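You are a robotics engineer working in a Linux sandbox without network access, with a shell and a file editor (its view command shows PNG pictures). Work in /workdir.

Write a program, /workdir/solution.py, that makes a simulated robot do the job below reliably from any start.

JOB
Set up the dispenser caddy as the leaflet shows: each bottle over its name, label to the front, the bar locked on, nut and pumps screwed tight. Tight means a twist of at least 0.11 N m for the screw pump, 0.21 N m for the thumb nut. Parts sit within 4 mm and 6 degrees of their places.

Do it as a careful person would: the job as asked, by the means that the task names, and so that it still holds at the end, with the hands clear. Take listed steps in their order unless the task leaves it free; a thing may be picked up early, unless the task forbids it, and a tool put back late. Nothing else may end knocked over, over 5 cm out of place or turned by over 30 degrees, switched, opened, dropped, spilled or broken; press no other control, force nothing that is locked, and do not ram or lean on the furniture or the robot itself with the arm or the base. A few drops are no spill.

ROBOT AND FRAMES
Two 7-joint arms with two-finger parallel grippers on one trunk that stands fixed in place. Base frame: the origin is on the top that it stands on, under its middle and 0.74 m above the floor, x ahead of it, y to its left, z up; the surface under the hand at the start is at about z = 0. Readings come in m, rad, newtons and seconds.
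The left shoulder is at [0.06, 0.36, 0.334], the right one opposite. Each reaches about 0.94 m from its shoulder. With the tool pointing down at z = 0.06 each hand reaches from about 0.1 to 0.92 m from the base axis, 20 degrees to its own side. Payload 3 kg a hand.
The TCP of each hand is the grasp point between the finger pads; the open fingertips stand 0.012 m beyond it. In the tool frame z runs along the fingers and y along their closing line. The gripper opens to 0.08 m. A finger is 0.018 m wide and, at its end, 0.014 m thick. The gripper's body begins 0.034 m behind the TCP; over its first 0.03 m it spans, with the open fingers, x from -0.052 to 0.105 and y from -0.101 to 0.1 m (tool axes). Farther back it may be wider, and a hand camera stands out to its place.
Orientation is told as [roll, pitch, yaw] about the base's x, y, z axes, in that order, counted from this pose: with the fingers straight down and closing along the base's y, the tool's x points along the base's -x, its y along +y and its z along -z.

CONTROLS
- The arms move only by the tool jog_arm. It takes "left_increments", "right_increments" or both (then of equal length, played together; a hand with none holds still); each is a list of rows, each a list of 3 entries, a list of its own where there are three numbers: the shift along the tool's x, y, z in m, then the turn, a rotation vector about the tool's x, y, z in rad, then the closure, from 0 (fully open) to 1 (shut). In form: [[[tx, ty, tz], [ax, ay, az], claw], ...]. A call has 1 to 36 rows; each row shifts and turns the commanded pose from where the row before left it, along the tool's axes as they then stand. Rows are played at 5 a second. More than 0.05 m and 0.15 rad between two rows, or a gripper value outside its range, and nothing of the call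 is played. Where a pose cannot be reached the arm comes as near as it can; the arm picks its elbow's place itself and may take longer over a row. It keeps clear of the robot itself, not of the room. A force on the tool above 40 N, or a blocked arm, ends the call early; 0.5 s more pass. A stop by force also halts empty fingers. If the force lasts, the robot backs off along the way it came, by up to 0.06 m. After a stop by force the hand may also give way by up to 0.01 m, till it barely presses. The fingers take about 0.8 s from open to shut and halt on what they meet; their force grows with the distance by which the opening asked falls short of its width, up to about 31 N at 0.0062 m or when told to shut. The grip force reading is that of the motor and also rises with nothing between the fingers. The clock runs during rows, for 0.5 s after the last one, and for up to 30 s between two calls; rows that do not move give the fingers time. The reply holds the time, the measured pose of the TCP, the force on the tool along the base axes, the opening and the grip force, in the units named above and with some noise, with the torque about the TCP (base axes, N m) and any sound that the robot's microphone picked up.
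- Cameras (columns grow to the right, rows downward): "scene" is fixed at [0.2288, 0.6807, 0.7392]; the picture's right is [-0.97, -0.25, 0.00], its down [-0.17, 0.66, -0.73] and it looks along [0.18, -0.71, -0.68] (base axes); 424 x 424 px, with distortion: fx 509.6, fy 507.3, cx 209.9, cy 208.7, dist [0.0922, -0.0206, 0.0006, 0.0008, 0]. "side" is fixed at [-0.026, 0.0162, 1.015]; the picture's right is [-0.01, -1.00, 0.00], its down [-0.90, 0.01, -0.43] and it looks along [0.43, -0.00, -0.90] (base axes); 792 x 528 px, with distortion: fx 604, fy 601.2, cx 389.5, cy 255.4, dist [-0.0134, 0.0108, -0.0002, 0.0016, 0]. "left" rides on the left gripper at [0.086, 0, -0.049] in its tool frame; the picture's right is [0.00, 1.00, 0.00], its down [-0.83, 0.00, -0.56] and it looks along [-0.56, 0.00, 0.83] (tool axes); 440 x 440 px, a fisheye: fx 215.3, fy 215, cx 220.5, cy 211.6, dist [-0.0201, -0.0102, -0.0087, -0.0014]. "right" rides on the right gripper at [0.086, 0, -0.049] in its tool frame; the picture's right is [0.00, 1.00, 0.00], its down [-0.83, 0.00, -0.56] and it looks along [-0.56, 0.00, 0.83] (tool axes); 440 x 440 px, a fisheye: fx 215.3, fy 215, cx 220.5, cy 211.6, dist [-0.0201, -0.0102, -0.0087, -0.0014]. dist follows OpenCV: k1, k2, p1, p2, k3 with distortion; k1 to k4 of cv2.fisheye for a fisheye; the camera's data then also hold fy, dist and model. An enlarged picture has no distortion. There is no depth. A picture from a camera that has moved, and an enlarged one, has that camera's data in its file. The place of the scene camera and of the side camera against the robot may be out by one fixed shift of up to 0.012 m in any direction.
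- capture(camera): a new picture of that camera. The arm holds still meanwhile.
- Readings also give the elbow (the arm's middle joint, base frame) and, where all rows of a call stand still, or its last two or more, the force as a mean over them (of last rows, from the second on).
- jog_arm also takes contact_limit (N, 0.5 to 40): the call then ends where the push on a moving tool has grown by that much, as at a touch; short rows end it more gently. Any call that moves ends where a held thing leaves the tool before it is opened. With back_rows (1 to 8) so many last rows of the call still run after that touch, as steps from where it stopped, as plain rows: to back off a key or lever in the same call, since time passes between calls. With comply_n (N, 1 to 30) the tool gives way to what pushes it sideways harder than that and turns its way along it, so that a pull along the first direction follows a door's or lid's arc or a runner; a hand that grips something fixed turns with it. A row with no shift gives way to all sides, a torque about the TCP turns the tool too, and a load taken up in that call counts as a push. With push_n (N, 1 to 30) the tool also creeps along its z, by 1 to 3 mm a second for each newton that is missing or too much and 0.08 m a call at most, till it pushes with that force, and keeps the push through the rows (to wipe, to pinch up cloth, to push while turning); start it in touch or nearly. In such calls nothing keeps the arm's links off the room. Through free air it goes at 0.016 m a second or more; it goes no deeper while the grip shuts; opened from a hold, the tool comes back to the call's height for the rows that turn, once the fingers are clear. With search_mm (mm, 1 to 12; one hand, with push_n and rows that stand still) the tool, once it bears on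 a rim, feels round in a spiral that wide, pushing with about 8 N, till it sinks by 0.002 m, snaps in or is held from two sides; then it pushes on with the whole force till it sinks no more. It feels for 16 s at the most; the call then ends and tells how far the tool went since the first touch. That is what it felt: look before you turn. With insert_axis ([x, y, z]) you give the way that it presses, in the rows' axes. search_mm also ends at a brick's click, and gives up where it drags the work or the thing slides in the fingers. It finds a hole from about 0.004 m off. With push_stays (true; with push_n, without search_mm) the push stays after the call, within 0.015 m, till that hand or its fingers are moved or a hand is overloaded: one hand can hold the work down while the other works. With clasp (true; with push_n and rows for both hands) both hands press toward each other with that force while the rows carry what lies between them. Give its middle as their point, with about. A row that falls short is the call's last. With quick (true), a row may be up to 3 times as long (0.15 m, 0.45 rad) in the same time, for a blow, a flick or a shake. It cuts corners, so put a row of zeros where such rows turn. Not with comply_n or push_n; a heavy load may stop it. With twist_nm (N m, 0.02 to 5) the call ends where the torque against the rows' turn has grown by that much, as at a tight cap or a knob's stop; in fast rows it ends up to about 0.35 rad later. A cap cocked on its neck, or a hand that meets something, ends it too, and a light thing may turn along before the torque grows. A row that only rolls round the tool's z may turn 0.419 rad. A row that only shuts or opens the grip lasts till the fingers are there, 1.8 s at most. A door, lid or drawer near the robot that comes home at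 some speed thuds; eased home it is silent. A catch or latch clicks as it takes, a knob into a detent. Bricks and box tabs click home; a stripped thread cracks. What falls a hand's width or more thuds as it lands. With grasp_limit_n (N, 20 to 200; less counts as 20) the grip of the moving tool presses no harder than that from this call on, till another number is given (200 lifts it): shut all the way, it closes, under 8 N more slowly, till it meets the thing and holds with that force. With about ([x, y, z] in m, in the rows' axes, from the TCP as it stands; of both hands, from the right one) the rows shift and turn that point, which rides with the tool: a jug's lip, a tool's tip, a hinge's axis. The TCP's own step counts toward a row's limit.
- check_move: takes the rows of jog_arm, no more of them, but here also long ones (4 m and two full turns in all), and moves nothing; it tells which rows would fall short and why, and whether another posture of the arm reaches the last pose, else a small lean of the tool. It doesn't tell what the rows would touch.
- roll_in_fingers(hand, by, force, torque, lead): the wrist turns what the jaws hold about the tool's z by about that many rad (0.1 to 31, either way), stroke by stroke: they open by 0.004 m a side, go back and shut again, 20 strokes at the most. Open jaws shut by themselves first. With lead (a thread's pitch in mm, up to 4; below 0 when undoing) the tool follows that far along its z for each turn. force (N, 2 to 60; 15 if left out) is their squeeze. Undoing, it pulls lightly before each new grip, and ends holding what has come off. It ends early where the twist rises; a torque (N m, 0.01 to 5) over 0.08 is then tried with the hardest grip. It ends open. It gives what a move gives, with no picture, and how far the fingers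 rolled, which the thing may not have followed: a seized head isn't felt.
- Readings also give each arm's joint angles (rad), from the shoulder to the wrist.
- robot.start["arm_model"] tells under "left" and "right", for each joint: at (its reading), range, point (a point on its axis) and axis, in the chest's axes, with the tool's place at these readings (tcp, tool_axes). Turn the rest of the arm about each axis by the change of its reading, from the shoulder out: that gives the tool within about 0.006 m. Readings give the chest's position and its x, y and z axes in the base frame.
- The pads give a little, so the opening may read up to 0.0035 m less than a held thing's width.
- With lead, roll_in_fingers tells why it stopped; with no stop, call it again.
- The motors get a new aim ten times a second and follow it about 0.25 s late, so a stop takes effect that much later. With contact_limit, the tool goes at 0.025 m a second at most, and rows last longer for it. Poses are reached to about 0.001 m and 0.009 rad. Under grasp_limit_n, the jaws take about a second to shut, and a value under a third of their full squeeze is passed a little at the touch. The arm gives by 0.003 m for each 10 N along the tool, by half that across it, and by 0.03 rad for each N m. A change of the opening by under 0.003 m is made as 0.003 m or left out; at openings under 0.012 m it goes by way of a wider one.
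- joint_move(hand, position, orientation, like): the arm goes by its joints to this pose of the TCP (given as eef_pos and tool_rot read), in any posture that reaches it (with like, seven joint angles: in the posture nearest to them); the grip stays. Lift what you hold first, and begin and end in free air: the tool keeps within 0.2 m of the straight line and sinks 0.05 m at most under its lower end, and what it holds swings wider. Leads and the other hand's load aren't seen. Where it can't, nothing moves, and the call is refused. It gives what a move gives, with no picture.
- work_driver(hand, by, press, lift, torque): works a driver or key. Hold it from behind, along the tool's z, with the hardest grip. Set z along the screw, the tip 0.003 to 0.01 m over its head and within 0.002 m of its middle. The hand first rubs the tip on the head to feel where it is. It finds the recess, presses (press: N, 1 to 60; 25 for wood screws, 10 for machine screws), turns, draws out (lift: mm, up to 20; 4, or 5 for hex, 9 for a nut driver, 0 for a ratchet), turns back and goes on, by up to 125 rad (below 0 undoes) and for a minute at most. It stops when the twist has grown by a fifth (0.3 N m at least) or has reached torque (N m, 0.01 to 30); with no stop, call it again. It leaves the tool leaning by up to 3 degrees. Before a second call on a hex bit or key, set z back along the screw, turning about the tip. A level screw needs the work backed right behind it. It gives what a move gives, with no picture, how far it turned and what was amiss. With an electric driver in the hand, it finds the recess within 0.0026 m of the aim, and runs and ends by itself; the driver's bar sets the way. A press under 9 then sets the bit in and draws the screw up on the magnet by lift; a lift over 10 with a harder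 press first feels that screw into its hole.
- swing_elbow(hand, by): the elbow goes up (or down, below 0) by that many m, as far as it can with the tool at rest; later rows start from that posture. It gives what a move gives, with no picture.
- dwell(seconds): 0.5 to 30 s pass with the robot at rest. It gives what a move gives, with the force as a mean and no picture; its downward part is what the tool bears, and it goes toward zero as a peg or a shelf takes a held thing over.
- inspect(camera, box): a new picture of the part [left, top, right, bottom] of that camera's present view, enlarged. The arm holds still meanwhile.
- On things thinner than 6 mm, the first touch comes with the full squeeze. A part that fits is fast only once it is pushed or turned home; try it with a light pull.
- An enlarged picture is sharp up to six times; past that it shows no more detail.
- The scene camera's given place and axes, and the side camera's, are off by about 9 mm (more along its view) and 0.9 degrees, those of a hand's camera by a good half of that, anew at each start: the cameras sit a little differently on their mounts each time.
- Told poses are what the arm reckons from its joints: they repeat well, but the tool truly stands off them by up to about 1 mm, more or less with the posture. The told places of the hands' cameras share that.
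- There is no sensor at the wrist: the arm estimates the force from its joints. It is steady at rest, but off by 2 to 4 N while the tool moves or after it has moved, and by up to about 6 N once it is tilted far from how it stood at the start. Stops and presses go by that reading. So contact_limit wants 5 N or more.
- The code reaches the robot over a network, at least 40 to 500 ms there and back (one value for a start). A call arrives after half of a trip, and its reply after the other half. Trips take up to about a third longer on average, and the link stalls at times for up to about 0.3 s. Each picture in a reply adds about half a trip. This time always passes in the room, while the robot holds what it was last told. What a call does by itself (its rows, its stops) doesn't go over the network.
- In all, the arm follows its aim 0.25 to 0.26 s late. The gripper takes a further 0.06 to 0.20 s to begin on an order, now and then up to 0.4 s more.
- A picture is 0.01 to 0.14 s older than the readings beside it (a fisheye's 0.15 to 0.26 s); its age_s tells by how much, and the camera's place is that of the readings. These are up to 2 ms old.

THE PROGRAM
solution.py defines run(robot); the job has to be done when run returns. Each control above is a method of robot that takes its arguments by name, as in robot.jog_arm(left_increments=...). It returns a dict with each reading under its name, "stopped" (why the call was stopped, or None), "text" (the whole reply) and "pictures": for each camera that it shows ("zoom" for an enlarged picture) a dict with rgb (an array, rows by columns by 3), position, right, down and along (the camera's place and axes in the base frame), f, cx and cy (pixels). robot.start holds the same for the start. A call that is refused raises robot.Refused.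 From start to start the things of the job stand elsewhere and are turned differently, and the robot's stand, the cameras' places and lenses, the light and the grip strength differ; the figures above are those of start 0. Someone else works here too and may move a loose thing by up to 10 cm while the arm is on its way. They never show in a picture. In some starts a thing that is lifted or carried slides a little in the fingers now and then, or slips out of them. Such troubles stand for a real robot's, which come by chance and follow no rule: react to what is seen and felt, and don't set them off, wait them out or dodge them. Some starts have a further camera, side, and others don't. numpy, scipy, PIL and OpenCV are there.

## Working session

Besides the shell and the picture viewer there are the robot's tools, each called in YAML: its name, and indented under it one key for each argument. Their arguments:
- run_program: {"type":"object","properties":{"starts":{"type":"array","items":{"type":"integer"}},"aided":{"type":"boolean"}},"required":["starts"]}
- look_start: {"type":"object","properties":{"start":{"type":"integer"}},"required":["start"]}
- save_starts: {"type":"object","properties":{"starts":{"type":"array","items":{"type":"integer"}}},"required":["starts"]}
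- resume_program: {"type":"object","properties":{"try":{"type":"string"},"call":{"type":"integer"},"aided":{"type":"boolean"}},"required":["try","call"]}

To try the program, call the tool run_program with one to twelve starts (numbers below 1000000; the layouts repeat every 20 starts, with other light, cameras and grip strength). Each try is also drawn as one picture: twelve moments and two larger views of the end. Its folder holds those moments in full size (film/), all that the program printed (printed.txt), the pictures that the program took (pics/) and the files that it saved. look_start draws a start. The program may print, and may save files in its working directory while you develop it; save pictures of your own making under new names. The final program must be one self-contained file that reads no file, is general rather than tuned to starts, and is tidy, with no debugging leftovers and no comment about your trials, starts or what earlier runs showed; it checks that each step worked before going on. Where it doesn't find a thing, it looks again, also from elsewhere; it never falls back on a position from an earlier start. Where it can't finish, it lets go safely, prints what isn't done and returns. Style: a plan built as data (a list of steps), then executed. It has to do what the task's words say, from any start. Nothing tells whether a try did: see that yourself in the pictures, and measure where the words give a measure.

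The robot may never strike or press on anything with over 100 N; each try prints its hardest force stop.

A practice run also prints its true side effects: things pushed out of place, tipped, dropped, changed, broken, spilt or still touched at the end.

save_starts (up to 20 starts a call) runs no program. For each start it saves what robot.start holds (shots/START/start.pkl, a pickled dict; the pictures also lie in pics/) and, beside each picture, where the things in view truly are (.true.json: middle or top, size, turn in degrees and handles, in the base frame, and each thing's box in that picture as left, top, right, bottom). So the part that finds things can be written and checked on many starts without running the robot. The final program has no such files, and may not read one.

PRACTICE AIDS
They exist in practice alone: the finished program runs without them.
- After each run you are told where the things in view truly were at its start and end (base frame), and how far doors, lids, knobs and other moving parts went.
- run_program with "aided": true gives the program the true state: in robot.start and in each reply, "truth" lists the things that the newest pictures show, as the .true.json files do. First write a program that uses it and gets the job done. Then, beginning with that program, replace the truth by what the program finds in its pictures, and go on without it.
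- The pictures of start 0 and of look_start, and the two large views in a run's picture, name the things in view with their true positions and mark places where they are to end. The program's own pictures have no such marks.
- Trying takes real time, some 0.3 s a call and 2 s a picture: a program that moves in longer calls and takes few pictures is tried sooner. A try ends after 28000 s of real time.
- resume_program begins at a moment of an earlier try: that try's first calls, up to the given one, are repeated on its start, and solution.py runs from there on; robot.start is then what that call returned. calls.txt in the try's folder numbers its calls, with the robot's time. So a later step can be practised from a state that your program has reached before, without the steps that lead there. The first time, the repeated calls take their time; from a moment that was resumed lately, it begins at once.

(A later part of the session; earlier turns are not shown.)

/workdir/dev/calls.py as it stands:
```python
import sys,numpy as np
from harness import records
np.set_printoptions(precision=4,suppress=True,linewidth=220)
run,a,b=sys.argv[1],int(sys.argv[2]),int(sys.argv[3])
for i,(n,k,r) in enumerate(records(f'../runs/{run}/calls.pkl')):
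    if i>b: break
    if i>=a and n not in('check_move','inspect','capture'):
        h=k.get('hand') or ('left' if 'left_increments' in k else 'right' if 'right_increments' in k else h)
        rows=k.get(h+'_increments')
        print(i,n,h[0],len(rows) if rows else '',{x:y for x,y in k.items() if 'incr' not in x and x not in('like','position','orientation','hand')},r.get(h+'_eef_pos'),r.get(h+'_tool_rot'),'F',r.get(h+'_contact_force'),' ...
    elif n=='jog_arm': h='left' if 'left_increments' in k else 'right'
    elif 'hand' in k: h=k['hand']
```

View /workdir/runs/056_start167/film.png

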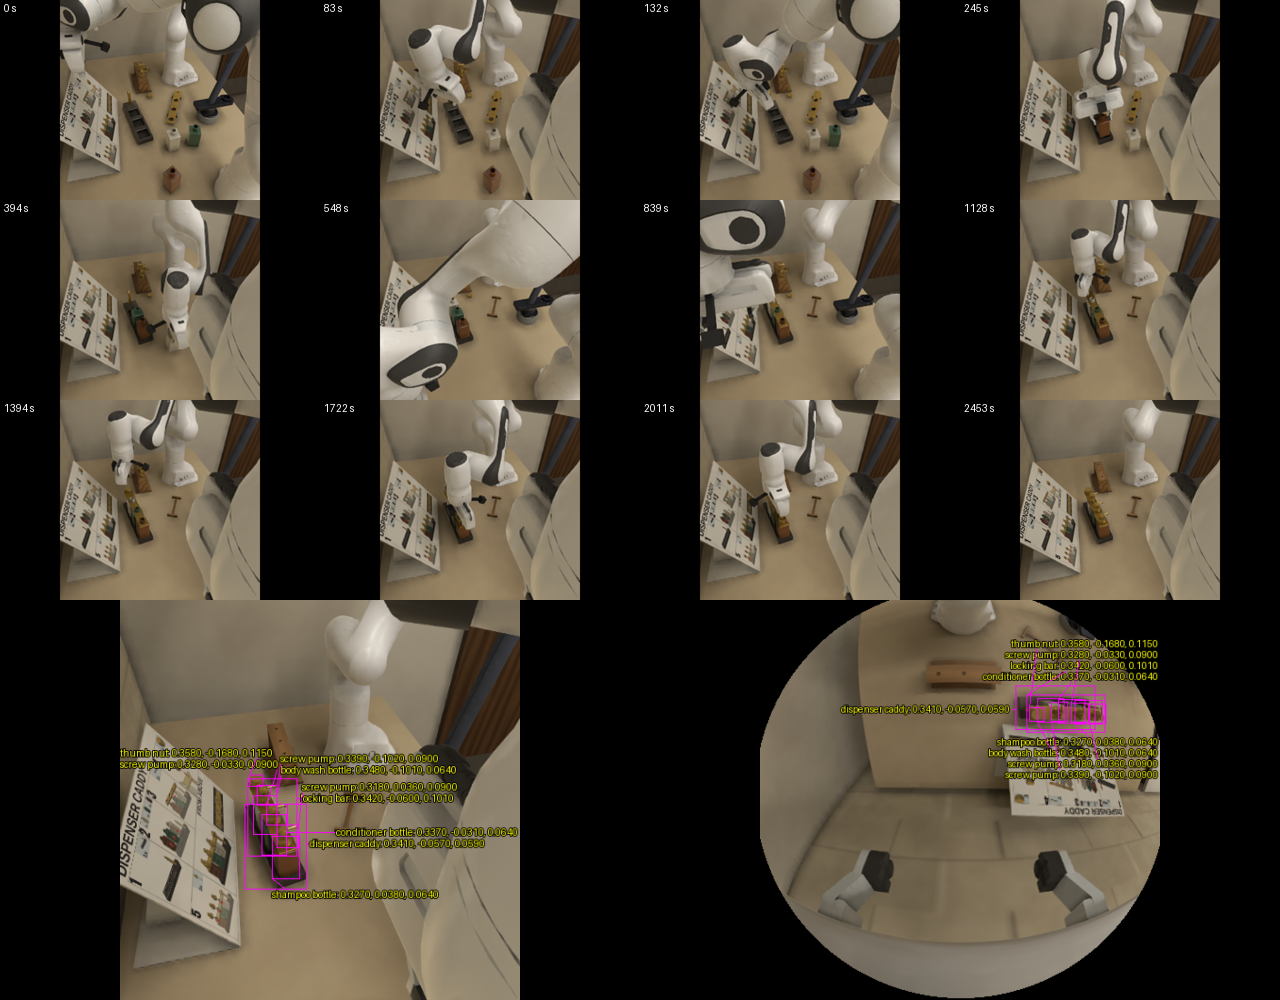

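run_program:
  starts: [163,165,166,168,169,171,172,173,175,170,178,187]
  aided: true

```text
start 163: the program ran to its end; ended at 1942 s after 1283 calls; force stops 0; side effects: none; picture: runs/057_start163/film.png
truly, at the start (base frame, m): dispenser caddy middle [0.404, 0.12, 0.059], turned -77.0 degrees; shampoo bottle middle [0.289, 0.412, 0.056], turned -163.0 degrees; conditioner bottle middle [0.234, 0.3, 0.056], turned 167.0 degrees; body wash bottle middle [0.369, 0.36, 0.056], turned -96.0 degrees; locking bar middle [0.243, 0.108, 0.015], turned -100.0 degrees; screw pump middle [0.406, -0.147, 0.076], turned -93.0 degrees; screw pump middle [0.411, -0.212, 0.076], turned -85.0 degrees; screw pump middle [0.446, -0.342, 0.011], turned -47.0 degrees; thumb nut middle [0.168, -0.088, 0.011], turned 86.0 degrees; leaflet middle [0.617, 0.202, 0.133], turned -83.0 degrees; pump stand middle [0.42, -0.211, 0.047], turned -85.0 degrees
truly, at the end (base frame, m): dispenser caddy middle [0.405, 0.121, 0.059], turned -77.0 degrees; shampoo bottle middle [0.382, 0.214, 0.064], turned -79.0 degrees; conditioner bottle middle [0.399, 0.146, 0.064], turned -79.0 degrees; body wash bottle middle [0.415, 0.078, 0.064], turned -79.0 degrees; locking bar middle [0.405, 0.118, 0.101], turned -76.0 degrees; screw pump middle [0.39, 0.144, 0.09], turned -76.0 degrees; screw pump middle [0.374, 0.212, 0.09], turned -74.0 degrees; screw pump middle [0.406, 0.075, 0.09], turned -74.0 degrees; thumb nut middle [0.431, 0.012, 0.115], turned 108.0 degrees

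start 165: the program ran to its end; ended at 2534 s after 1488 calls; force stops 0; side effects: none; picture: runs/057_start165/film.png
truly, at the start (base frame, m): dispenser caddy middle [0.406, 0.103, 0.059], turned -115.0 degrees; shampoo bottle middle [0.426, 0.505, 0.056], turned -61.0 degrees; conditioner bottle middle [0.265, 0.299, 0.056], turned -105.0 degrees; body wash bottle middle [0.487, 0.325, 0.056], turned 164.0 degrees; locking bar middle [0.216, 0.111, 0.015], turned -110.0 degrees; screw pump middle [0.452, -0.093, 0.076], turned -109.0 degrees; screw pump middle [0.439, -0.156, 0.076], turned -101.0 degrees; screw pump middle [0.382, -0.359, 0.011], turned 83.0 degrees; thumb nut middle [0.188, -0.054, 0.011], turned -73.0 degrees; pump stand middle [0.448, -0.158, 0.047], turned -101.0 degrees; leaflet middle [0.637, 0.085, 0.133], turned -93.0 degrees
truly, at the end (base frame, m): dispenser caddy middle [0.406, 0.101, 0.059], turned -114.0 degrees; shampoo bottle middle [0.444, 0.189, 0.064], turned -116.0 degrees; conditioner bottle middle [0.416, 0.124, 0.064], turned -116.0 degrees; body wash bottle middle [0.388, 0.06, 0.064], turned -116.0 degrees; locking bar middle [0.405, 0.097, 0.101], turned -114.0 degrees; screw pump middle [0.408, 0.128, 0.09], turned -113.0 degrees; screw pump middle [0.436, 0.192, 0.09], turned -112.0 degrees; screw pump middle [0.38, 0.064, 0.09], turned -114.0 degrees; thumb nut middle [0.361, -0.002, 0.115], turned 125.0 degrees
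342 trouble: the fingers did not close on the nut

start 166: the program ran to its end; ended at 1414 s after 655 calls; force stops 1, the hardest at 42 N; side effects: none; picture: runs/057_start166/film.png
truly, at the start (base frame, m): dispenser caddy middle [0.377, -0.001, 0.059], turned -70.0 degrees; shampoo bottle middle [0.158, 0.203, 0.056], turned -115.0 degrees; conditioner bottle middle [0.248, 0.243, 0.056], turned -99.0 degrees; body wash bottle middle [0.376, 0.222, 0.056], turned -132.0 degrees; locking bar middle [0.177, 0.031, 0.015], turned -56.0 degrees; screw pump middle [0.359, -0.192, 0.076], turned -118.0 degrees; screw pump middle [0.337, -0.253, 0.076], turned -110.0 degrees; screw pump middle [0.34, -0.451, 0.011], turned 175.0 degrees; thumb nut middle [0.18, -0.124, 0.011], turned -123.0 degrees; leaflet middle [0.595, 0.059, 0.133], turned -93.0 degrees; pump stand middle [0.346, -0.256, 0.047], turned -110.0 degrees
truly, at the end (base frame, m): dispenser caddy middle [0.377, -0.001, 0.059], turned -70.0 degrees; shampoo bottle middle [0.344, 0.09, 0.064], turned -69.0 degrees; conditioner bottle middle [0.368, 0.023, 0.064], turned -70.0 degrees; body wash bottle middle [0.392, -0.043, 0.064], turned -70.0 degrees; locking bar middle [0.378, -0.004, 0.101], turned -70.0 degrees; screw pump middle [0.301, -0.058, 0.076], turned -159.0 degrees; screw pump middle [0.251, -0.103, 0.076], turned -138.0 degrees; screw pump middle [0.34, -0.451, 0.011], turned 174.0 degrees; thumb nut middle [0.277, -0.048, 0.021], turned 106.0 degrees
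355 trouble: the nut has slipped
407 trouble: the nut has slipped
438 trouble: there is no way to take the nut and put it down
479 trouble: the right arm was stopped: stopped in row 14 (right hand): the force on the tool passed its limit at 42 N (the readings are from after the stop); the commanded pose is now the measured one
568 trouble: there is no way to take the nut and put it down
597 trouble: there is no way to take the nut and put it down
646 trouble: the left arm cannot get there
655 NOT DONE: screw the nut tight
655 NOT DONE: screw a pump tight on the shampoo
655 NOT DONE: screw a pump tight on the conditioner
655 NOT DONE: screw a pump tight on the body wash
655 NOT DONE: check the finished caddy

start 168: the program ran to its end; ended at 2187 s after 1248 calls; force stops 0; side effects: none; picture: runs/057_start168/film.png
truly, at the start (base frame, m): dispenser caddy middle [0.37, -0.026, 0.059], turned 83.0 degrees; shampoo bottle middle [0.364, 0.305, 0.056], turned 79.0 degrees; conditioner bottle middle [0.308, 0.223, 0.056], turned -101.0 degrees; body wash bottle middle [0.389, 0.176, 0.056], turned 96.0 degrees; locking bar middle [0.211, -0.035, 0.015], turned -79.0 degrees; screw pump middle [0.506, -0.262, 0.076], turned -117.0 degrees; screw pump middle [0.484, -0.324, 0.076], turned -109.0 degrees; screw pump middle [0.354, -0.438, 0.011], turned 20.0 degrees; thumb nut middle [0.258, -0.262, 0.011], turned 44.0 degrees; leaflet middle [0.599, 0.126, 0.133], turned -98.0 degrees; pump stand middle [0.493, -0.327, 0.047], turned -109.0 degrees
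truly, at the end (base frame, m): dispenser caddy middle [0.372, -0.027, 0.059], turned 82.0 degrees; shampoo bottle middle [0.359, -0.122, 0.064], turned 80.0 degrees; conditioner bottle middle [0.369, -0.053, 0.064], turned 80.0 degrees; body wash bottle middle [0.378, 0.017, 0.064], turned 80.0 degrees; locking bar middle [0.373, -0.024, 0.101], turned 82.0 degrees; screw pump middle [0.368, -0.123, 0.09], turned 83.0 degrees; screw pump middle [0.378, -0.054, 0.09], turned 83.0 degrees; screw pump middle [0.387, 0.016, 0.09], turned 84.0 degrees; thumb nut middle [0.387, 0.084, 0.115], turned -14.0 degrees

start 169: the program ran to its end; ended at 2029 s after 1243 calls; force stops 0; side effects: none; picture: runs/057_start169/film.png
truly, at the start (base frame, m): dispenser caddy middle [0.37, -0.022, 0.059], turned -118.0 degrees; shampoo bottle middle [0.315, 0.293, 0.056], turned -78.0 degrees; conditioner bottle middle [0.181, 0.167, 0.056], turned -40.0 degrees; body wash bottle middle [0.271, 0.195, 0.056], turned -110.0 degrees; locking bar middle [0.171, -0.071, 0.015], turned -61.0 degrees; screw pump middle [0.351, -0.266, 0.076], turned -75.0 degrees; screw pump middle [0.376, -0.326, 0.076], turned -67.0 degrees; screw pump middle [0.402, -0.386, 0.076], turned -59.0 degrees; thumb nut middle [0.161, -0.229, 0.011], turned -112.0 degrees; leaflet middle [0.601, 0.023, 0.133], turned -92.0 degrees; pump stand middle [0.385, -0.323, 0.047], turned -67.0 degrees
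truly, at the end (base frame, m): dispenser caddy middle [0.369, -0.021, 0.059], turned -119.0 degrees; shampoo bottle middle [0.415, 0.063, 0.064], turned -121.0 degrees; conditioner bottle middle [0.381, 0.001, 0.064], turned -121.0 degrees; body wash bottle middle [0.348, -0.06, 0.064], turned -121.0 degrees; locking bar middle [0.368, -0.024, 0.101], turned -119.0 degrees; screw pump middle [0.34, -0.056, 0.09], turned -117.0 degrees; screw pump middle [0.407, 0.067, 0.09], turned -117.0 degrees; screw pump middle [0.373, 0.006, 0.09], turned -117.0 degrees; thumb nut middle [0.315, -0.12, 0.115], turned -126.0 degrees
364 trouble: the left arm cannot get there

start 171: the program ran to its end; ended at 2194 s after 1367 calls; force stops 0; side effects: none; picture: runs/057_start171/film.png
truly, at the start (base frame, m): dispenser caddy middle [0.341, 0.027, 0.059], turned -114.0 degrees; shampoo bottle middle [0.313, 0.393, 0.056], turned -54.0 degrees; conditioner bottle middle [0.123, 0.191, 0.056], turned -107.0 degrees; body wash bottle middle [0.296, 0.247, 0.056], turned -119.0 degrees; locking bar middle [0.212, 0.047, 0.015], turned -94.0 degrees; screw pump middle [0.323, -0.165, 0.076], turned -84.0 degrees; screw pump middle [0.339, -0.228, 0.076], turned -76.0 degrees; screw pump middle [0.38, -0.366, 0.011], turned 53.0 degrees; thumb nut middle [0.169, -0.226, 0.011], turned -57.0 degrees; leaflet middle [0.583, 0.031, 0.133], turned -84.0 degrees; pump stand middle [0.347, -0.226, 0.047], turned -76.0 degrees
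truly, at the end (base frame, m): dispenser caddy middle [0.338, 0.03, 0.059], turned -116.0 degrees; shampoo bottle middle [0.381, 0.116, 0.064], turned -118.0 degrees; conditioner bottle middle [0.35, 0.053, 0.064], turned -118.0 degrees; body wash bottle middle [0.319, -0.01, 0.064], turned -118.0 degrees; locking bar middle [0.338, 0.027, 0.101], turned -116.0 degrees; screw pump middle [0.342, 0.057, 0.09], turned -115.0 degrees; screw pump middle [0.372, 0.12, 0.09], turned -115.0 degrees; screw pump middle [0.311, -0.006, 0.09], turned -117.0 degrees; thumb nut middle [0.289, -0.071, 0.115], turned -72.0 degrees
228 trouble: the conditioner bottle is not where it was

start 172: the program ran to its end; ended at 2270 s after 1262 calls; force stops 0; side effects: none; picture: runs/057_start172/film.png
truly, at the start (base frame, m): dispenser caddy middle [0.417, 0.049, 0.059], turned 69.0 degrees; shampoo bottle middle [0.387, 0.375, 0.056], turned -67.0 degrees; conditioner bottle middle [0.272, 0.252, 0.056], turned -115.0 degrees; body wash bottle middle [0.352, 0.302, 0.056], turned -96.0 degrees; locking bar middle [0.253, 0.057, 0.015], turned -104.0 degrees; screw pump middle [0.432, -0.201, 0.076], turned -106.0 degrees; screw pump middle [0.423, -0.265, 0.076], turned -98.0 degrees; screw pump middle [0.414, -0.33, 0.076], turned -90.0 degrees; thumb nut middle [0.179, -0.112, 0.011], turned -113.0 degrees; pump stand middle [0.432, -0.267, 0.047], turned -98.0 degrees; leaflet middle [0.625, -0.007, 0.133], turned -93.0 degrees
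truly, at the end (base frame, m): dispenser caddy middle [0.417, 0.052, 0.059], turned 71.0 degrees; shampoo bottle middle [0.387, -0.039, 0.064], turned 69.0 degrees; conditioner bottle middle [0.409, 0.027, 0.064], turned 69.0 degrees; body wash bottle middle [0.431, 0.094, 0.064], turned 69.0 degrees; locking bar middle [0.419, 0.055, 0.101], turned 71.0 degrees; screw pump middle [0.418, 0.024, 0.09], turned 72.0 degrees; screw pump middle [0.389, -0.048, 0.09], turned 15.0 degrees; screw pump middle [0.44, 0.091, 0.09], turned 73.0 degrees; thumb nut middle [0.453, 0.158, 0.115], turned -61.0 degrees

start 173: the program ran to its end; ended at 1865 s after 1221 calls; force stops 0; side effects: none; picture: runs/057_start173/film.png
truly, at the start (base frame, m): dispenser caddy middle [0.4, 0.004, 0.059], turned -120.0 degrees; shampoo bottle middle [0.317, 0.402, 0.056], turned -1.0 degrees; conditioner bottle middle [0.214, 0.265, 0.056], turned -105.0 degrees; body wash bottle middle [0.288, 0.292, 0.056], turned -12.0 degrees; locking bar middle [0.227, 0.097, 0.015], turned -101.0 degrees; screw pump middle [0.494, -0.188, 0.076], turned -99.0 degrees; screw pump middle [0.492, -0.254, 0.076], turned -91.0 degrees; screw pump middle [0.491, -0.319, 0.076], turned -83.0 degrees; thumb nut middle [0.304, -0.215, 0.011], turned -64.0 degrees; leaflet middle [0.619, 0.115, 0.133], turned -88.0 degrees; pump stand middle [0.501, -0.254, 0.047], turned -91.0 degrees
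truly, at the end (base frame, m): dispenser caddy middle [0.402, 0.003, 0.059], turned -119.0 degrees; shampoo bottle middle [0.448, 0.088, 0.064], turned -121.0 degrees; conditioner bottle middle [0.414, 0.026, 0.064], turned -121.0 degrees; body wash bottle middle [0.38, -0.035, 0.064], turned -121.0 degrees; locking bar middle [0.4, 0.001, 0.101], turned -118.0 degrees; screw pump middle [0.406, 0.03, 0.09], turned -117.0 degrees; screw pump middle [0.44, 0.092, 0.09], turned -117.0 degrees; screw pump middle [0.372, -0.031, 0.09], turned -118.0 degrees; thumb nut middle [0.348, -0.095, 0.115], turned 24.0 degrees

start 175: the program ran to its end; ended at 1863 s after 1204 calls; force stops 0; side effects: none; picture: runs/057_start175/film.png
truly, at the start (base frame, m): dispenser caddy middle [0.376, 0.05, 0.059], turned -89.0 degrees; shampoo bottle middle [0.299, 0.354, 0.056], turned -105.0 degrees; conditioner bottle middle [0.291, 0.257, 0.056], turned -93.0 degrees; body wash bottle middle [0.487, 0.192, 0.056], turned 174.0 degrees; locking bar middle [0.21, 0.017, 0.015], turned -85.0 degrees; screw pump middle [0.407, -0.213, 0.076], turned -88.0 degrees; screw pump middle [0.418, -0.278, 0.076], turned -80.0 degrees; screw pump middle [0.43, -0.397, 0.011], turned 43.0 degrees; thumb nut middle [0.298, -0.22, 0.011], turned 152.0 degrees; pump stand middle [0.427, -0.276, 0.047], turned -80.0 degrees; leaflet middle [0.652, 0.092, 0.133], turned -91.0 degrees
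truly, at the end (base frame, m): dispenser caddy middle [0.374, 0.05, 0.059], turned -90.0 degrees; shampoo bottle middle [0.373, 0.146, 0.064], turned -92.0 degrees; conditioner bottle middle [0.374, 0.076, 0.064], turned -92.0 degrees; body wash bottle middle [0.374, 0.006, 0.064], turned -92.0 degrees; locking bar middle [0.374, 0.046, 0.101], turned -90.0 degrees; screw pump middle [0.364, 0.146, 0.09], turned -88.0 degrees; screw pump middle [0.364, 0.076, 0.09], turned -88.0 degrees; screw pump middle [0.364, 0.006, 0.09], turned -89.0 degrees; thumb nut middle [0.374, -0.062, 0.115], turned 51.0 degrees

start 170: the program ran to its end; ended at 2127 s after 1304 calls; force stops 0; side effects: none; picture: runs/057_start170/film.png
truly, at the start (base frame, m): dispenser caddy middle [0.362, 0.131, 0.059], turned 121.0 degrees; shampoo bottle middle [0.247, 0.591, 0.056], turned 124.0 degrees; conditioner bottle middle [0.246, 0.361, 0.056], turned -87.0 degrees; body wash bottle middle [0.408, 0.308, 0.056], turned -174.0 degrees; locking bar middle [0.166, 0.164, 0.015], turned -77.0 degrees; screw pump middle [0.317, -0.083, 0.076], turned -77.0 degrees; screw pump middle [0.34, -0.144, 0.076], turned -69.0 degrees; screw pump middle [0.388, -0.263, 0.011], turned 66.0 degrees; thumb nut middle [0.213, -0.015, 0.011], turned -70.0 degrees; leaflet middle [0.587, 0.228, 0.133], turned -87.0 degrees; pump stand middle [0.348, -0.14, 0.047], turned -69.0 degrees; bar rest middle [0.167, 0.158, 0.006], turned -77.0 degrees
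truly, at the end (base frame, m): dispenser caddy middle [0.364, 0.134, 0.059], turned 119.0 degrees; shampoo bottle middle [0.411, 0.05, 0.064], turned 117.0 degrees; conditioner bottle middle [0.377, 0.111, 0.064], turned 117.0 degrees; body wash bottle middle [0.343, 0.172, 0.064], turned 117.0 degrees; locking bar middle [0.363, 0.137, 0.101], turned 119.0 degrees; screw pump middle [0.419, 0.054, 0.09], turned 121.0 degrees; screw pump middle [0.385, 0.116, 0.09], turned 121.0 degrees; screw pump middle [0.351, 0.177, 0.09], turned 119.0 degrees; thumb nut middle [0.31, 0.231, 0.115], turned -123.0 degrees

start 178: the program ran to its end; ended at 2020 s after 1225 calls; force stops 0; side effects: none; picture: runs/057_start178/film.png
truly, at the start (base frame, m): dispenser caddy middle [0.419, 0.016, 0.059], turned -105.0 degrees; shampoo bottle middle [0.432, 0.36, 0.056], turned -91.0 degrees; conditioner bottle middle [0.255, 0.238, 0.056], turned -69.0 degrees; body wash bottle middle [0.442, 0.254, 0.056], turned 15.0 degrees; locking bar middle [0.234, 0.008, 0.015], turned -82.0 degrees; screw pump middle [0.412, -0.209, 0.076], turned -75.0 degrees; screw pump middle [0.438, -0.269, 0.076], turned -67.0 degrees; screw pump middle [0.464, -0.329, 0.076], turned -59.0 degrees; thumb nut middle [0.298, -0.212, 0.011], turned -126.0 degrees; pump stand middle [0.446, -0.266, 0.047], turned -67.0 degrees; leaflet middle [0.622, 0.185, 0.133], turned -86.0 degrees
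truly, at the end (base frame, m): dispenser caddy middle [0.418, 0.014, 0.059], turned -104.0 degrees; shampoo bottle middle [0.442, 0.107, 0.064], turned -106.0 degrees; conditioner bottle middle [0.424, 0.039, 0.064], turned -107.0 degrees; body wash bottle middle [0.406, -0.029, 0.064], turned -106.0 degrees; locking bar middle [0.418, 0.011, 0.101], turned -105.0 degrees; screw pump middle [0.415, 0.041, 0.09], turned -103.0 degrees; screw pump middle [0.433, 0.109, 0.09], turned -103.0 degrees; screw pump middle [0.398, -0.027, 0.09], turned -103.0 degrees; thumb nut middle [0.39, -0.095, 0.115], turned -14.0 degrees

start 187: the program ran to its end; ended at 2197 s after 1279 calls; force stops 0; side effects: none; picture: runs/057_start187/film.png
truly, at the start (base frame, m): dispenser caddy middle [0.34, -0.054, 0.059], turned -82.0 degrees; shampoo bottle middle [0.271, 0.279, 0.056], turned -65.0 degrees; conditioner bottle middle [0.122, 0.123, 0.056], turned -106.0 degrees; body wash bottle middle [0.215, 0.12, 0.056], turned 3.0 degrees; locking bar middle [0.133, -0.106, 0.015], turned -118.0 degrees; screw pump middle [0.256, -0.292, 0.076], turned -98.0 degrees; screw pump middle [0.256, -0.357, 0.076], turned -90.0 degrees; screw pump middle [0.24, -0.51, 0.011], turned -125.0 degrees; thumb nut middle [0.241, -0.218, 0.011], turned -72.0 degrees; leaflet middle [0.529, -0.035, 0.133], turned -94.0 degrees; pump stand middle [0.265, -0.357, 0.047], turned -90.0 degrees
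truly, at the end (base frame, m): dispenser caddy middle [0.341, -0.055, 0.059], turned -82.0 degrees; shampoo bottle middle [0.327, 0.041, 0.064], turned -84.0 degrees; conditioner bottle middle [0.337, -0.029, 0.064], turned -84.0 degrees; body wash bottle middle [0.347, -0.098, 0.064], turned -84.0 degrees; locking bar middle [0.341, -0.057, 0.101], turned -82.0 degrees; screw pump middle [0.318, 0.039, 0.09], turned -81.0 degrees; screw pump middle [0.328, -0.03, 0.09], turned -82.0 degrees; screw pump middle [0.338, -0.1, 0.09], turned -79.0 degrees; thumb nut middle [0.357, -0.165, 0.115], turned -141.0 degrees
```

```bash
cd /workdir; cat > dev/lg.sh <<'EOF'
#!/bin/bash
# lg.sh RUN a b [regex]
awk -F'[][]' -v a=$2 -v b=$3 '{split($2,x," "); if (x[1]>=a && x[1]<=b) print}' /workdir/runs/$1/log.txt | grep -vE "check_move|stops so far" | grep -E "${4:-.}" | cut -c1-${W:-175}
EOF
chmod +x dev/lg.sh; grep -n "done" runs/057_start172/log.txt | cut -c1-100; W=200 dev/lg.sh 057_start166 335 660
```

```text
16:[  95   161  628] ## done: find the things on the table
31:[ 158   292  761] ## done: stand the shampoo over its name, label to the front
46:[ 223   397  877] ## done: stand the conditioner over its name, label to the front
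59:[ 282   499  977] ## done: stand the body wash over its name, label to the front
69:[ 342   605 1076] ## done: lay the bar over the necks and the stud
164:[ 728  1312 1822] ## done: screw the nut tight
210:[ 930  1675 2168] ## done: screw a pump tight on the shampoo
246:[1086  1957 2428] ## done: screw a pump tight on the conditioner
282:[1247  2244 2678] ## done: screw a pump tight on the body wash
283:[1261  2268 2691] ## done: check the finished caddy
[ 338   602 1097]  locate nut v2 s0.8 m0.85 o0.61 sc13 [ 179.8 -122.5    0. ] y-6 t0.0 err[-0.2  1.5 -0.5] dy117 T0
[ 341   602 1112] PICK nut left spot[ 0.   0.6 16.9] z[-0.   -0.26 -0.97] x[ 0.    0.97 -0.26] out [ 0.  0. 30.]
[ 347   624 1119]  refit nut s0.9 m0.91 o0.65 d [ 0.8 -0.6  0. ] [0. 0. 0.] [ 180.7 -123.1    0. ] y-6 t0.0 err[ 0.7  0.9 -0.5] dy117 T0
[ 355   637 1132]    > jog_arm l [0.1801, -0.1226, 0.0798] [1.6, -3.2, -0.3] stopped in row 2 (left hand): the held thing left the tool; the commanded pose is now the measured one
[ 355   639 1132] ## trouble: the nut has slipped
[ 378   675 1176]  locate nut v4 s0.6 m0.74 o0.77 sc10 [102.  -74.3  21. ] y-98 t180.0 err[-4.  -1.3 -0.5] dy19 T180
[ 389   705 1211]  locate nut v2 s0.7 m0.79 o0.79 sc10 [106.8 -73.3  21. ] y0 t180.0 err[ 0.8 -0.3 -0.5] dy117 T180
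[ 392   705 1242] PICK nut right spot[-1.8 -3.1  4. ] z[0.35 0.61 0.71] x[ 0.35  0.61 -0.71] out [ 0.  0. 40.]
[ 399   742 1250]  refit nut s0.8 m0.85 o0.74 d [-1.  -0.2  0. ] [0. 0. 0.] [105.8 -73.5  21. ] y-90 t180.0 err[-0.2 -0.5 -0.5] dy27 T180
[ 407   757 1265]    > joint_move r [0.3062, -0.1053, 0.2024] [-1.9, 0.1, 0.8] heard: thud | stopped (right hand): the held thing left the tool; the commanded pose is now the measured one
[ 407   759 1265] ## trouble: the nut has slipped
[ 426   787 1305]  locate nut v4 s0.8 m0.92 o0.70 sc8 [ 337.  -195.1    0. ] y0 t0.0 err[ -3.   -2.1 -10.5] dy-129 T180
[ 438   822 1344]  locate nut v2 s0.8 m0.89 o0.65 sc12 [ 339.6 -206.    19.5] y179 t105.0 err[-0.3 -2.8 -4.2] dy50 T180
[ 438   822 1353] NO PICK nut
[ 438   822 1366] NO PICK nut
[ 438   822 1391] ## trouble: there is no way to take the nut and put it down
[ 467   904 1457]  locate nut v2 s0.8 m0.88 o0.61 sc12 [ 341.9 -206.3   19.5] y-175 t105.0 err[ 1.  -3.2 -4.2] dy56 T180
[ 467   904 1466] NO PICK nut
[ 467   904 1480] NO PICK nut
[ 477   948 1528]    > jog_arm r [0.3512, -0.1491, 0.0449] [-4.2, 0.7, 4.6] stopped in row 13 (right hand): CONTACT
[ 479   953 1535]    > jog_arm r [0.3093, -0.158, 0.0425] [-3.5, -0.4, 4.1] stopped in row 14 (right hand): the force on the tool passed its limit at 42 N (the readings are from after the stop); the c
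[ 479   956 1535] ## trouble: the right arm was stopped: stopped in row 14 (right hand): the force on the tool passed its limit at 42 N (the readings are from after the stop); the commanded pose is no
[ 502   994 1568]  confirm pump False s-0.8 m0.06 o0.38 [ 346.5 -256.2   94. ] y-109 t0.0 err[40.3 12.6 -0.5] dy-6 T0
[ 502   994 1572]  locate pump v4 s0.7 m0.86 o0.70 sc18 [ 305.7 -267.3   94. ] y-103 t0.0 err[-0.7  0.6 -0.5] dy0 T0
[ 513  1016 1603]  locate nut v2 s0.7 m0.83 o0.67 sc7 [ 286.1 -196.3    7.3] y68 t53.9 err[-4.1  2.6 -7.5] dy-61 T180
[ 524  1046 1638]  locate nut v2 s0.8 m0.87 o0.62 sc12 [ 302.3 -215.    19.5] y-163 t105.0 err[ 1.4 -3.3 -4.2] dy68 T180
[ 524  1046 1649] NO PICK nut
[ 524  1046 1668] NO PICK nut
[ 539  1098 1722]    > jog_arm l [0.3133, -0.1605, 0.0456] [3.6, -5.3, 2.7] stopped in row 15 (left hand): CONTACT
[ 542  1113 1733] DRAW left [ 0.31 -0.16  0.05] [ 0.55 -0.15 -0.83] [-37. 122.   0.]
[ 556  1130 1749]  confirm pump stand False s-0.8 m0.04 o0.12 [ 307.5 -266.7    0. ] y70 t0.0 err[  42.5 -162.7    0. ] dy-154 T0
[ 556  1130 1755]  locate pump stand v2 s0.5 m0.56 o0.62 sc180 [ 264.7 -103.2    0. ] y43 t0.0 err[-0.3  0.8  0. ] dy179 T0
[ 556  1130 1768]  locate nut v2 s0.7 m0.82 o0.53 sc10 [285.4 -36.7   0. ] y0 t0.0 err[ -1.6   0.3 -10.5] dy-106 T180
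[ 568  1159 1805]  locate nut v2 s0.6 m0.77 o0.67 sc9 [288.4 -46.1  14.8] y-157 t90.0 err[-2.8  0.5 -6.2] dy97 T180
[ 568  1159 1831] NO PICK nut
[ 568  1159 1864] NO PICK nut
[ 568  1159 1918] ## trouble: there is no way to take the nut and put it down
[ 584  1214 1950]  confirm pump False s-1.0 m0.01 o0.03 [ 306.6 -266.7   94. ] y-102 t0.0 err[  39.1 -168.8   -0.5] dy36 T0
[ 584  1214 1951]  confirm pump False s-0.9 m0.01 o0.05 [ 329.8 -205.3   94. ] y-120 t0.0 err[  63.3 -104.9   -0.5] dy18 T0
[ 584  1214 1958]  locate pump v4 s0.6 m0.81 o0.70 sc17 [ 261.6 -101.9   94. ] y-139 t0.0 err[-3.2  0.7 -0.5] dy-1 T0
[ 584  1214 1971]  locate pump v4 s0.6 m0.84 o0.70 sc17 [309.  -59.5  94. ] y-157 t0.0 err[-2.4 -0.5 -0.5] dy2 T0
[ 597  1248 2008]  locate nut v2 s0.8 m0.91 o0.54 sc12 [286.6 -37.2   0. ] y-87 t0.0 err[ -0.4  -0.2 -10.5] dy167 T180
[ 597  1248 2020] NO PICK nut
[ 597  1248 2085] NO PICK nut
[ 597  1248 2114] ## trouble: there is no way to take the nut and put it down
[ 626  1326 2181]  locate nut v2 s0.8 m0.87 o0.57 sc15 [285.3 -37.4   3.5] y-149 t6.1 err[-0.8  0.3 -7. ] dy105 T180
[ 626  1326 2191] NO PICK nut
[ 626  1326 2251] NO PICK nut
[ 641  1385 2307]    > jog_arm l [0.2712, -0.0343, 0.0429] [0.0, -5.9, 3.2] stopped in row 6 (left hand): CONTACT
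[ 646  1396 2314] ## trouble: the left arm cannot get there
[ 655  1414 2322] ## NOT DONE: screw the nut tight
[ 655  1414 2322] ## NOT DONE: screw a pump tight on the shampoo
[ 655  1414 2322] ## NOT DONE: screw a pump tight on the conditioner
[ 655  1414 2322] ## NOT DONE: screw a pump tight on the body wash
[ 655  1414 2322] ## NOT DONE: check the finished caddy
[ 655  1414 2322] END
```

View /workdir/runs/057_start166/film.png

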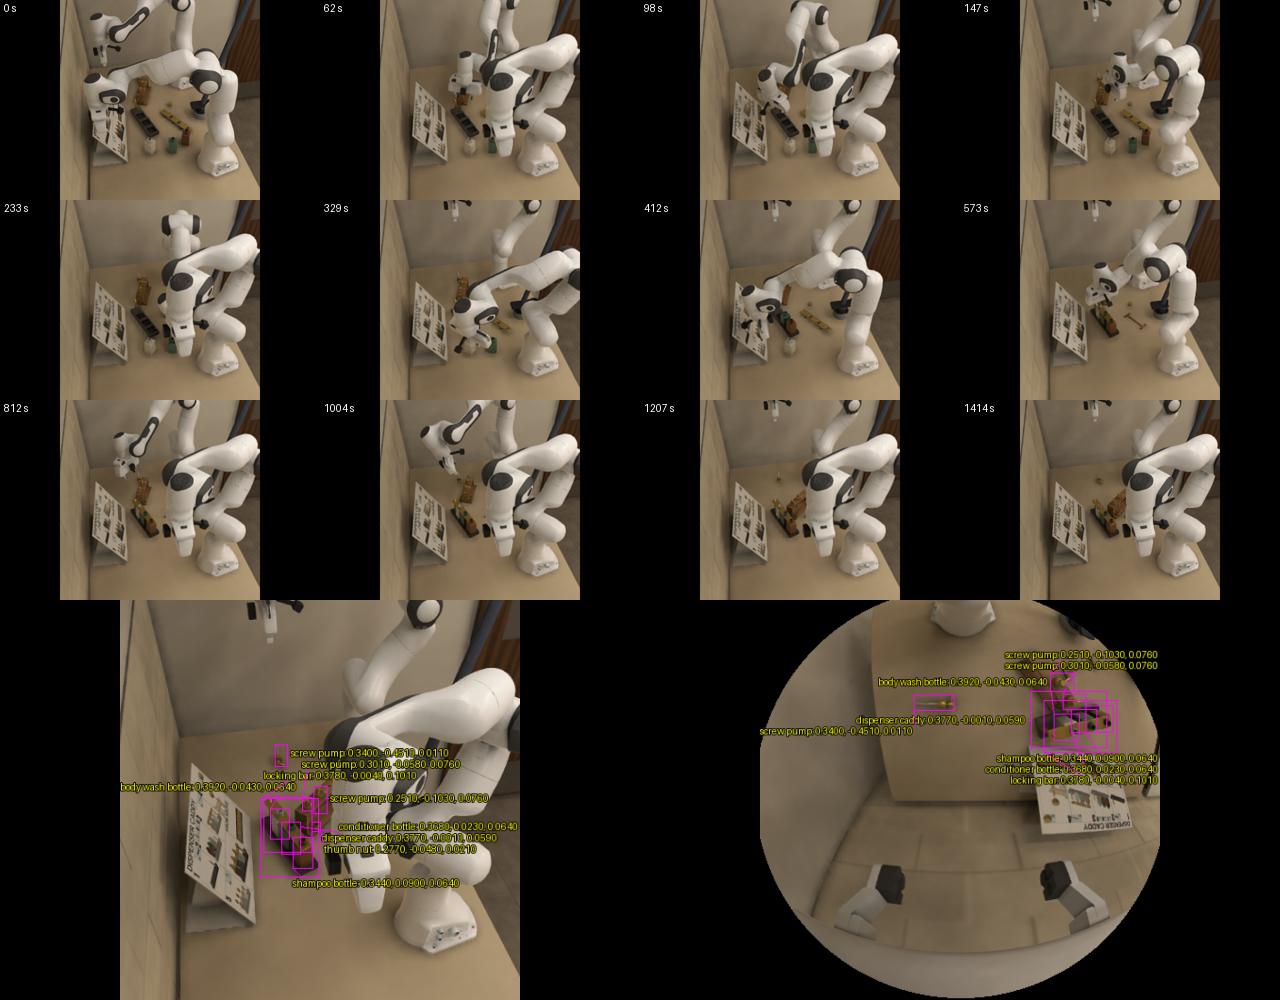

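```bash
cd /workdir/dev && OMP_NUM_THREADS=1 DBG=1 PIC=1 python3 t16.py 057_start166 438 nut 433,438,462,467 2>&1 | cut -c1-150 | tail -8; python3 calls.py 057_start166 474 481 | cut -c1-220; W=200 ./lg.sh 057_start172 728 935 "pump|TURN|##|>" | grep -v "refit caddy"
```

```text
      cand 1 s0.82 m0.89 o0.64 sc23.7 [ 339.9 -206.4   19.5] y0 t105.0 err[-0.1 -3.3 -4.2] dy-129 T180
      cand 1 s0.82 m0.89 o0.63 sc24.1 [ 342.2 -206.    19.5] y9 t105.0 err[ 0.6 -3.  -4.2] dy-120 T180
      cand 1 s0.82 m0.89 o0.63 sc24.1 [ 342.2 -206.    19.5] y9 t105.0 err[ 0.6 -3.  -4.2] dy-120 T180
[   0     0   16]  locate nut v4 s0.8 m0.90 o0.64 sc24 [ 339.2 -205.9   19.5] y178 t105.0 err[-0.3 -2.8 -4.2] dy49 T180
  -> [ 339.2 -205.9   19.5] y-2 t105.0 err[-0.3 -2.8 -4.2] dy-131 T180
474 joint_move r  {} [0.3211, -0.0817, 0.1294] [0.009, 1.004, 2.89] F [-3.3, 0.5, 1.6] T [0.04, -0.31, -0.28] w 0.0801 0.0 
475 jog_arm r 4 {} [0.2916, -0.1336, 0.0833] [-0.007, 0.996, 2.871] F [-3.5, -0.6, 1.5] T [-0.06, -0.17, -0.25] w 0.0801 0.1 
476 jog_arm r 13 {'contact_limit': 10} [0.3424, -0.1481, 0.0494] [-0.005, 0.996, 2.871] F [-3.1, -0.2, 1.2] T [-0.04, -0.28, -0.17] w 0.0801 0.0 
477 jog_arm r 14 {'contact_limit': 7} [0.3512, -0.1491, 0.0449] [0.009, 1.009, 2.894] F [-4.2, 0.7, 4.6] T [-0.27, -0.32, -0.45] w 0.0801 0.1 stopped in row 13 (right hand): the forc
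478 jog_arm r 2 {} [0.3522, -0.1498, 0.0446] [0.014, 1.01, 2.897] F [-4.0, 1.2, 7.4] T [-0.35, -0.31, -0.36] w 0.0798 0.2 
479 jog_arm r 26 {'push_n': 8} [0.3093, -0.158, 0.0425] [0.108, 1.03, 2.992] F [-3.5, -0.4, 4.1] T [-0.34, -0.41, -0.23] w 0.0801 0.0 stopped in row 14 (right hand): the forc
480 dwell r  {'seconds': 1} [0.3093, -0.1581, 0.0427] [0.096, 1.03, 2.979] F [-3.7, -0.3, 4.1] T [-0.37, -0.47, -0.25] w 0.0801 0.0 
481 jog_arm r 14 {'contact_limit': 12} [0.2515, -0.1416, 0.0774] [0.087, 1.028, 2.972] F [-3.0, 0.2, 0.0] T [-0.01, -0.33, -0.44] w 0.0801 0.1 
[ 728  1312 1822] ## done: screw the nut tight
[ 746  1339 1855]  locate pump v2 s0.8 m0.89 o0.66 sc32 [ 432.1 -266.1   94. ] y-99 t0.0 err[ 0.5  0.2 -0.5] dy-1 T0
[ 749  1339 1865] PICK pump right spot[ 0.   0.  18.5] z[ 0.  0. -1.] x[-0.5  -0.87  0.  ] out [  0.   0. 108.]
[ 755  1358 1871]  refit pump s0.9 m0.93 o0.60 d [-0.3 -0.7  0. ] [0.  0.  1.3] [ 431.8 -266.7   94. ] y-97 t0.0 err[ 0.2 -0.6 -0.5] dy1 T0
[ 767  1381 1890]  refit pump s0.2 m0.74 o0.81 d [-0.  -0.   0.2] [-0.  -0.1 -0.5] [386.7 -38.7 222.2] y74 t0.1 err[ 0.  -0.  -0.3] dy0 T0
[ 771  1389 1898]  refit pump s0.5 m0.83 o0.78 d [-0.  -0.3 -0.4] [ 0. -0.  0.] [387.3 -38.3 132.4] y75 t0.1 err[-0.3  0.4 -0.1] dy-0 T0
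[ 775  1395 1909]    > jog_arm r [0.3875, -0.0393, 0.1328] [0.8, -0.4, 1.7] stopped in row 19 (right hand): CONTACT
[ 775  1400 1909] SET pump True z -0.2 on caddy
[ 790  1424 1938]  locate pump v2 s0.2 m0.83 o0.74 sc6 [387.1 -39.  114. ] y75 t0.0 err[-0.5 -0.2 -0.5] dy0 T0
[ 792  1424 1940] TURN pump right 3.14 0.0
[ 798  1436 1946]  refit pump s0.5 m0.88 o0.74 d [-0.  -0.2 -0.2] [ 0.   0.  -0.8] [387.3 -39.  113.8] y74 t0.0 err[-0.3 -0.4 -0.7] dy-1 T0
[ 810  1464 1973]  refit pump s0.4 m0.92 o0.64 d [ 0.1 -0.3  0.8] [0.  0.  0.8] [387.3 -39.3 112.6] y-105 t0.0 err[ 0.9 -0.  -0.9] dy0 T0
[ 812  1464 1974] TURN pump right 3.14 3.14
[ 818  1476 1982]  refit pump s0.6 m0.87 o0.75 d [ 0.  -0.3  0. ] [ 0.   0.  -0.1] [387.2 -38.9 112.6] y-105 t0.0 err[ 0.9  0.3 -0.9] dy-0 T0
[ 830  1501 2006]  refit pump s0.3 m0.83 o0.68 d [ 0.1 -0.2  0.6] [ 0.   0.  -0.1] [387.1 -39.3 111.4] y75 t0.0 err[-0.5 -0.5 -0.1] dy0 T0
[ 832  1501 2007] TURN pump right 3.14 6.29
[ 838  1513 2015]  refit pump s0.4 m0.90 o0.73 d [ 0.  -0.2 -0.4] [ 0.   0.  -0.9] [387.4 -39.2 111. ] y74 t0.0 err[-0.3 -0.6 -0.5] dy-1 T0
[ 850  1540 2042]  refit pump s0.3 m0.89 o0.63 d [ 0.1 -0.1  0.5] [0.  0.  1.1] [387.  -39.1 109.8] y-105 t0.0 err[-0.3  0.2 -0.7] dy0 T0
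[ 852  1540 2043] TURN pump right 3.14 9.43
[ 859  1553 2054]  refit pump s0.5 m0.88 o0.77 d [ 0.3  0.2 -0.1] [0. 0. 0.] [387.4 -38.9 109.6] y-105 t0.0 err[ 0.   0.4 -0.9] dy0 T0
[ 871  1579 2082]  refit pump s0.3 m0.85 o0.66 d [ 0.1 -0.2  0.1] [0.  0.  0.1] [387.2 -39.3 108.4] y75 t0.0 err[-0.4 -0.6 -0.1] dy0 T0
[ 873  1579 2084] TURN pump right 0.6 12.57
[ 880  1592 2095]  refit pump s0.4 m0.90 o0.73 d [ 0.1 -0.2 -0.5] [ 0.   0.  -0.7] [387.4 -39.  107.9] y74 t0.0 err[-0.2 -0.4 -0.6] dy-1 T0
[ 892  1615 2115]  refit pump s0.4 m0.93 o0.71 d [-0.  -0.2 -0.4] [0.  0.  0.5] [387.3 -38.9 107.3] y40 t0.0 err[-0.1  0.5 -1.2] dy0 T0
[ 894  1615 2117] TURN pump right 0.6 13.18
[ 900  1623 2123]  refit pump s0.4 m0.95 o0.71 d [-0.  -0.3 -0.6] [0.  0.  0.3] [387.5 -38.7 107.4] y40 t0.0 err[ 0.2  0.6 -1.1] dy0 T0
[ 912  1646 2144]  refit pump s0.1 m0.94 o0.70 d [ 0.6 -0.1 -0.6] [0.  0.  0.6] [387.4 -38.8 106.9] y15 t0.0 err[ 0.6  0.8 -1.6] dy0 T0
[ 914  1646 2145] TURN pump right 0.6 13.61
[ 920  1655 2150]  refit pump s0.2 m0.95 o0.74 d [ 0.5 -0.2 -1. ] [ 0.   0.  -0.4] [387.2 -38.9 107. ] y15 t0.0 err[ 0.4  0.7 -1.5] dy-0 T0
[ 930  1675 2168]  refit pump s0.1 m0.96 o0.64 d [ 0.5 -0.3  0. ] [0.  0.  0.2] [387.5 -39.2 107.2] y15 t0.0 err[ 0.7  0.5 -1.3] dy-0 T0
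[ 930  1675 2168] ## done: screw a pump tight on the shampoo
```

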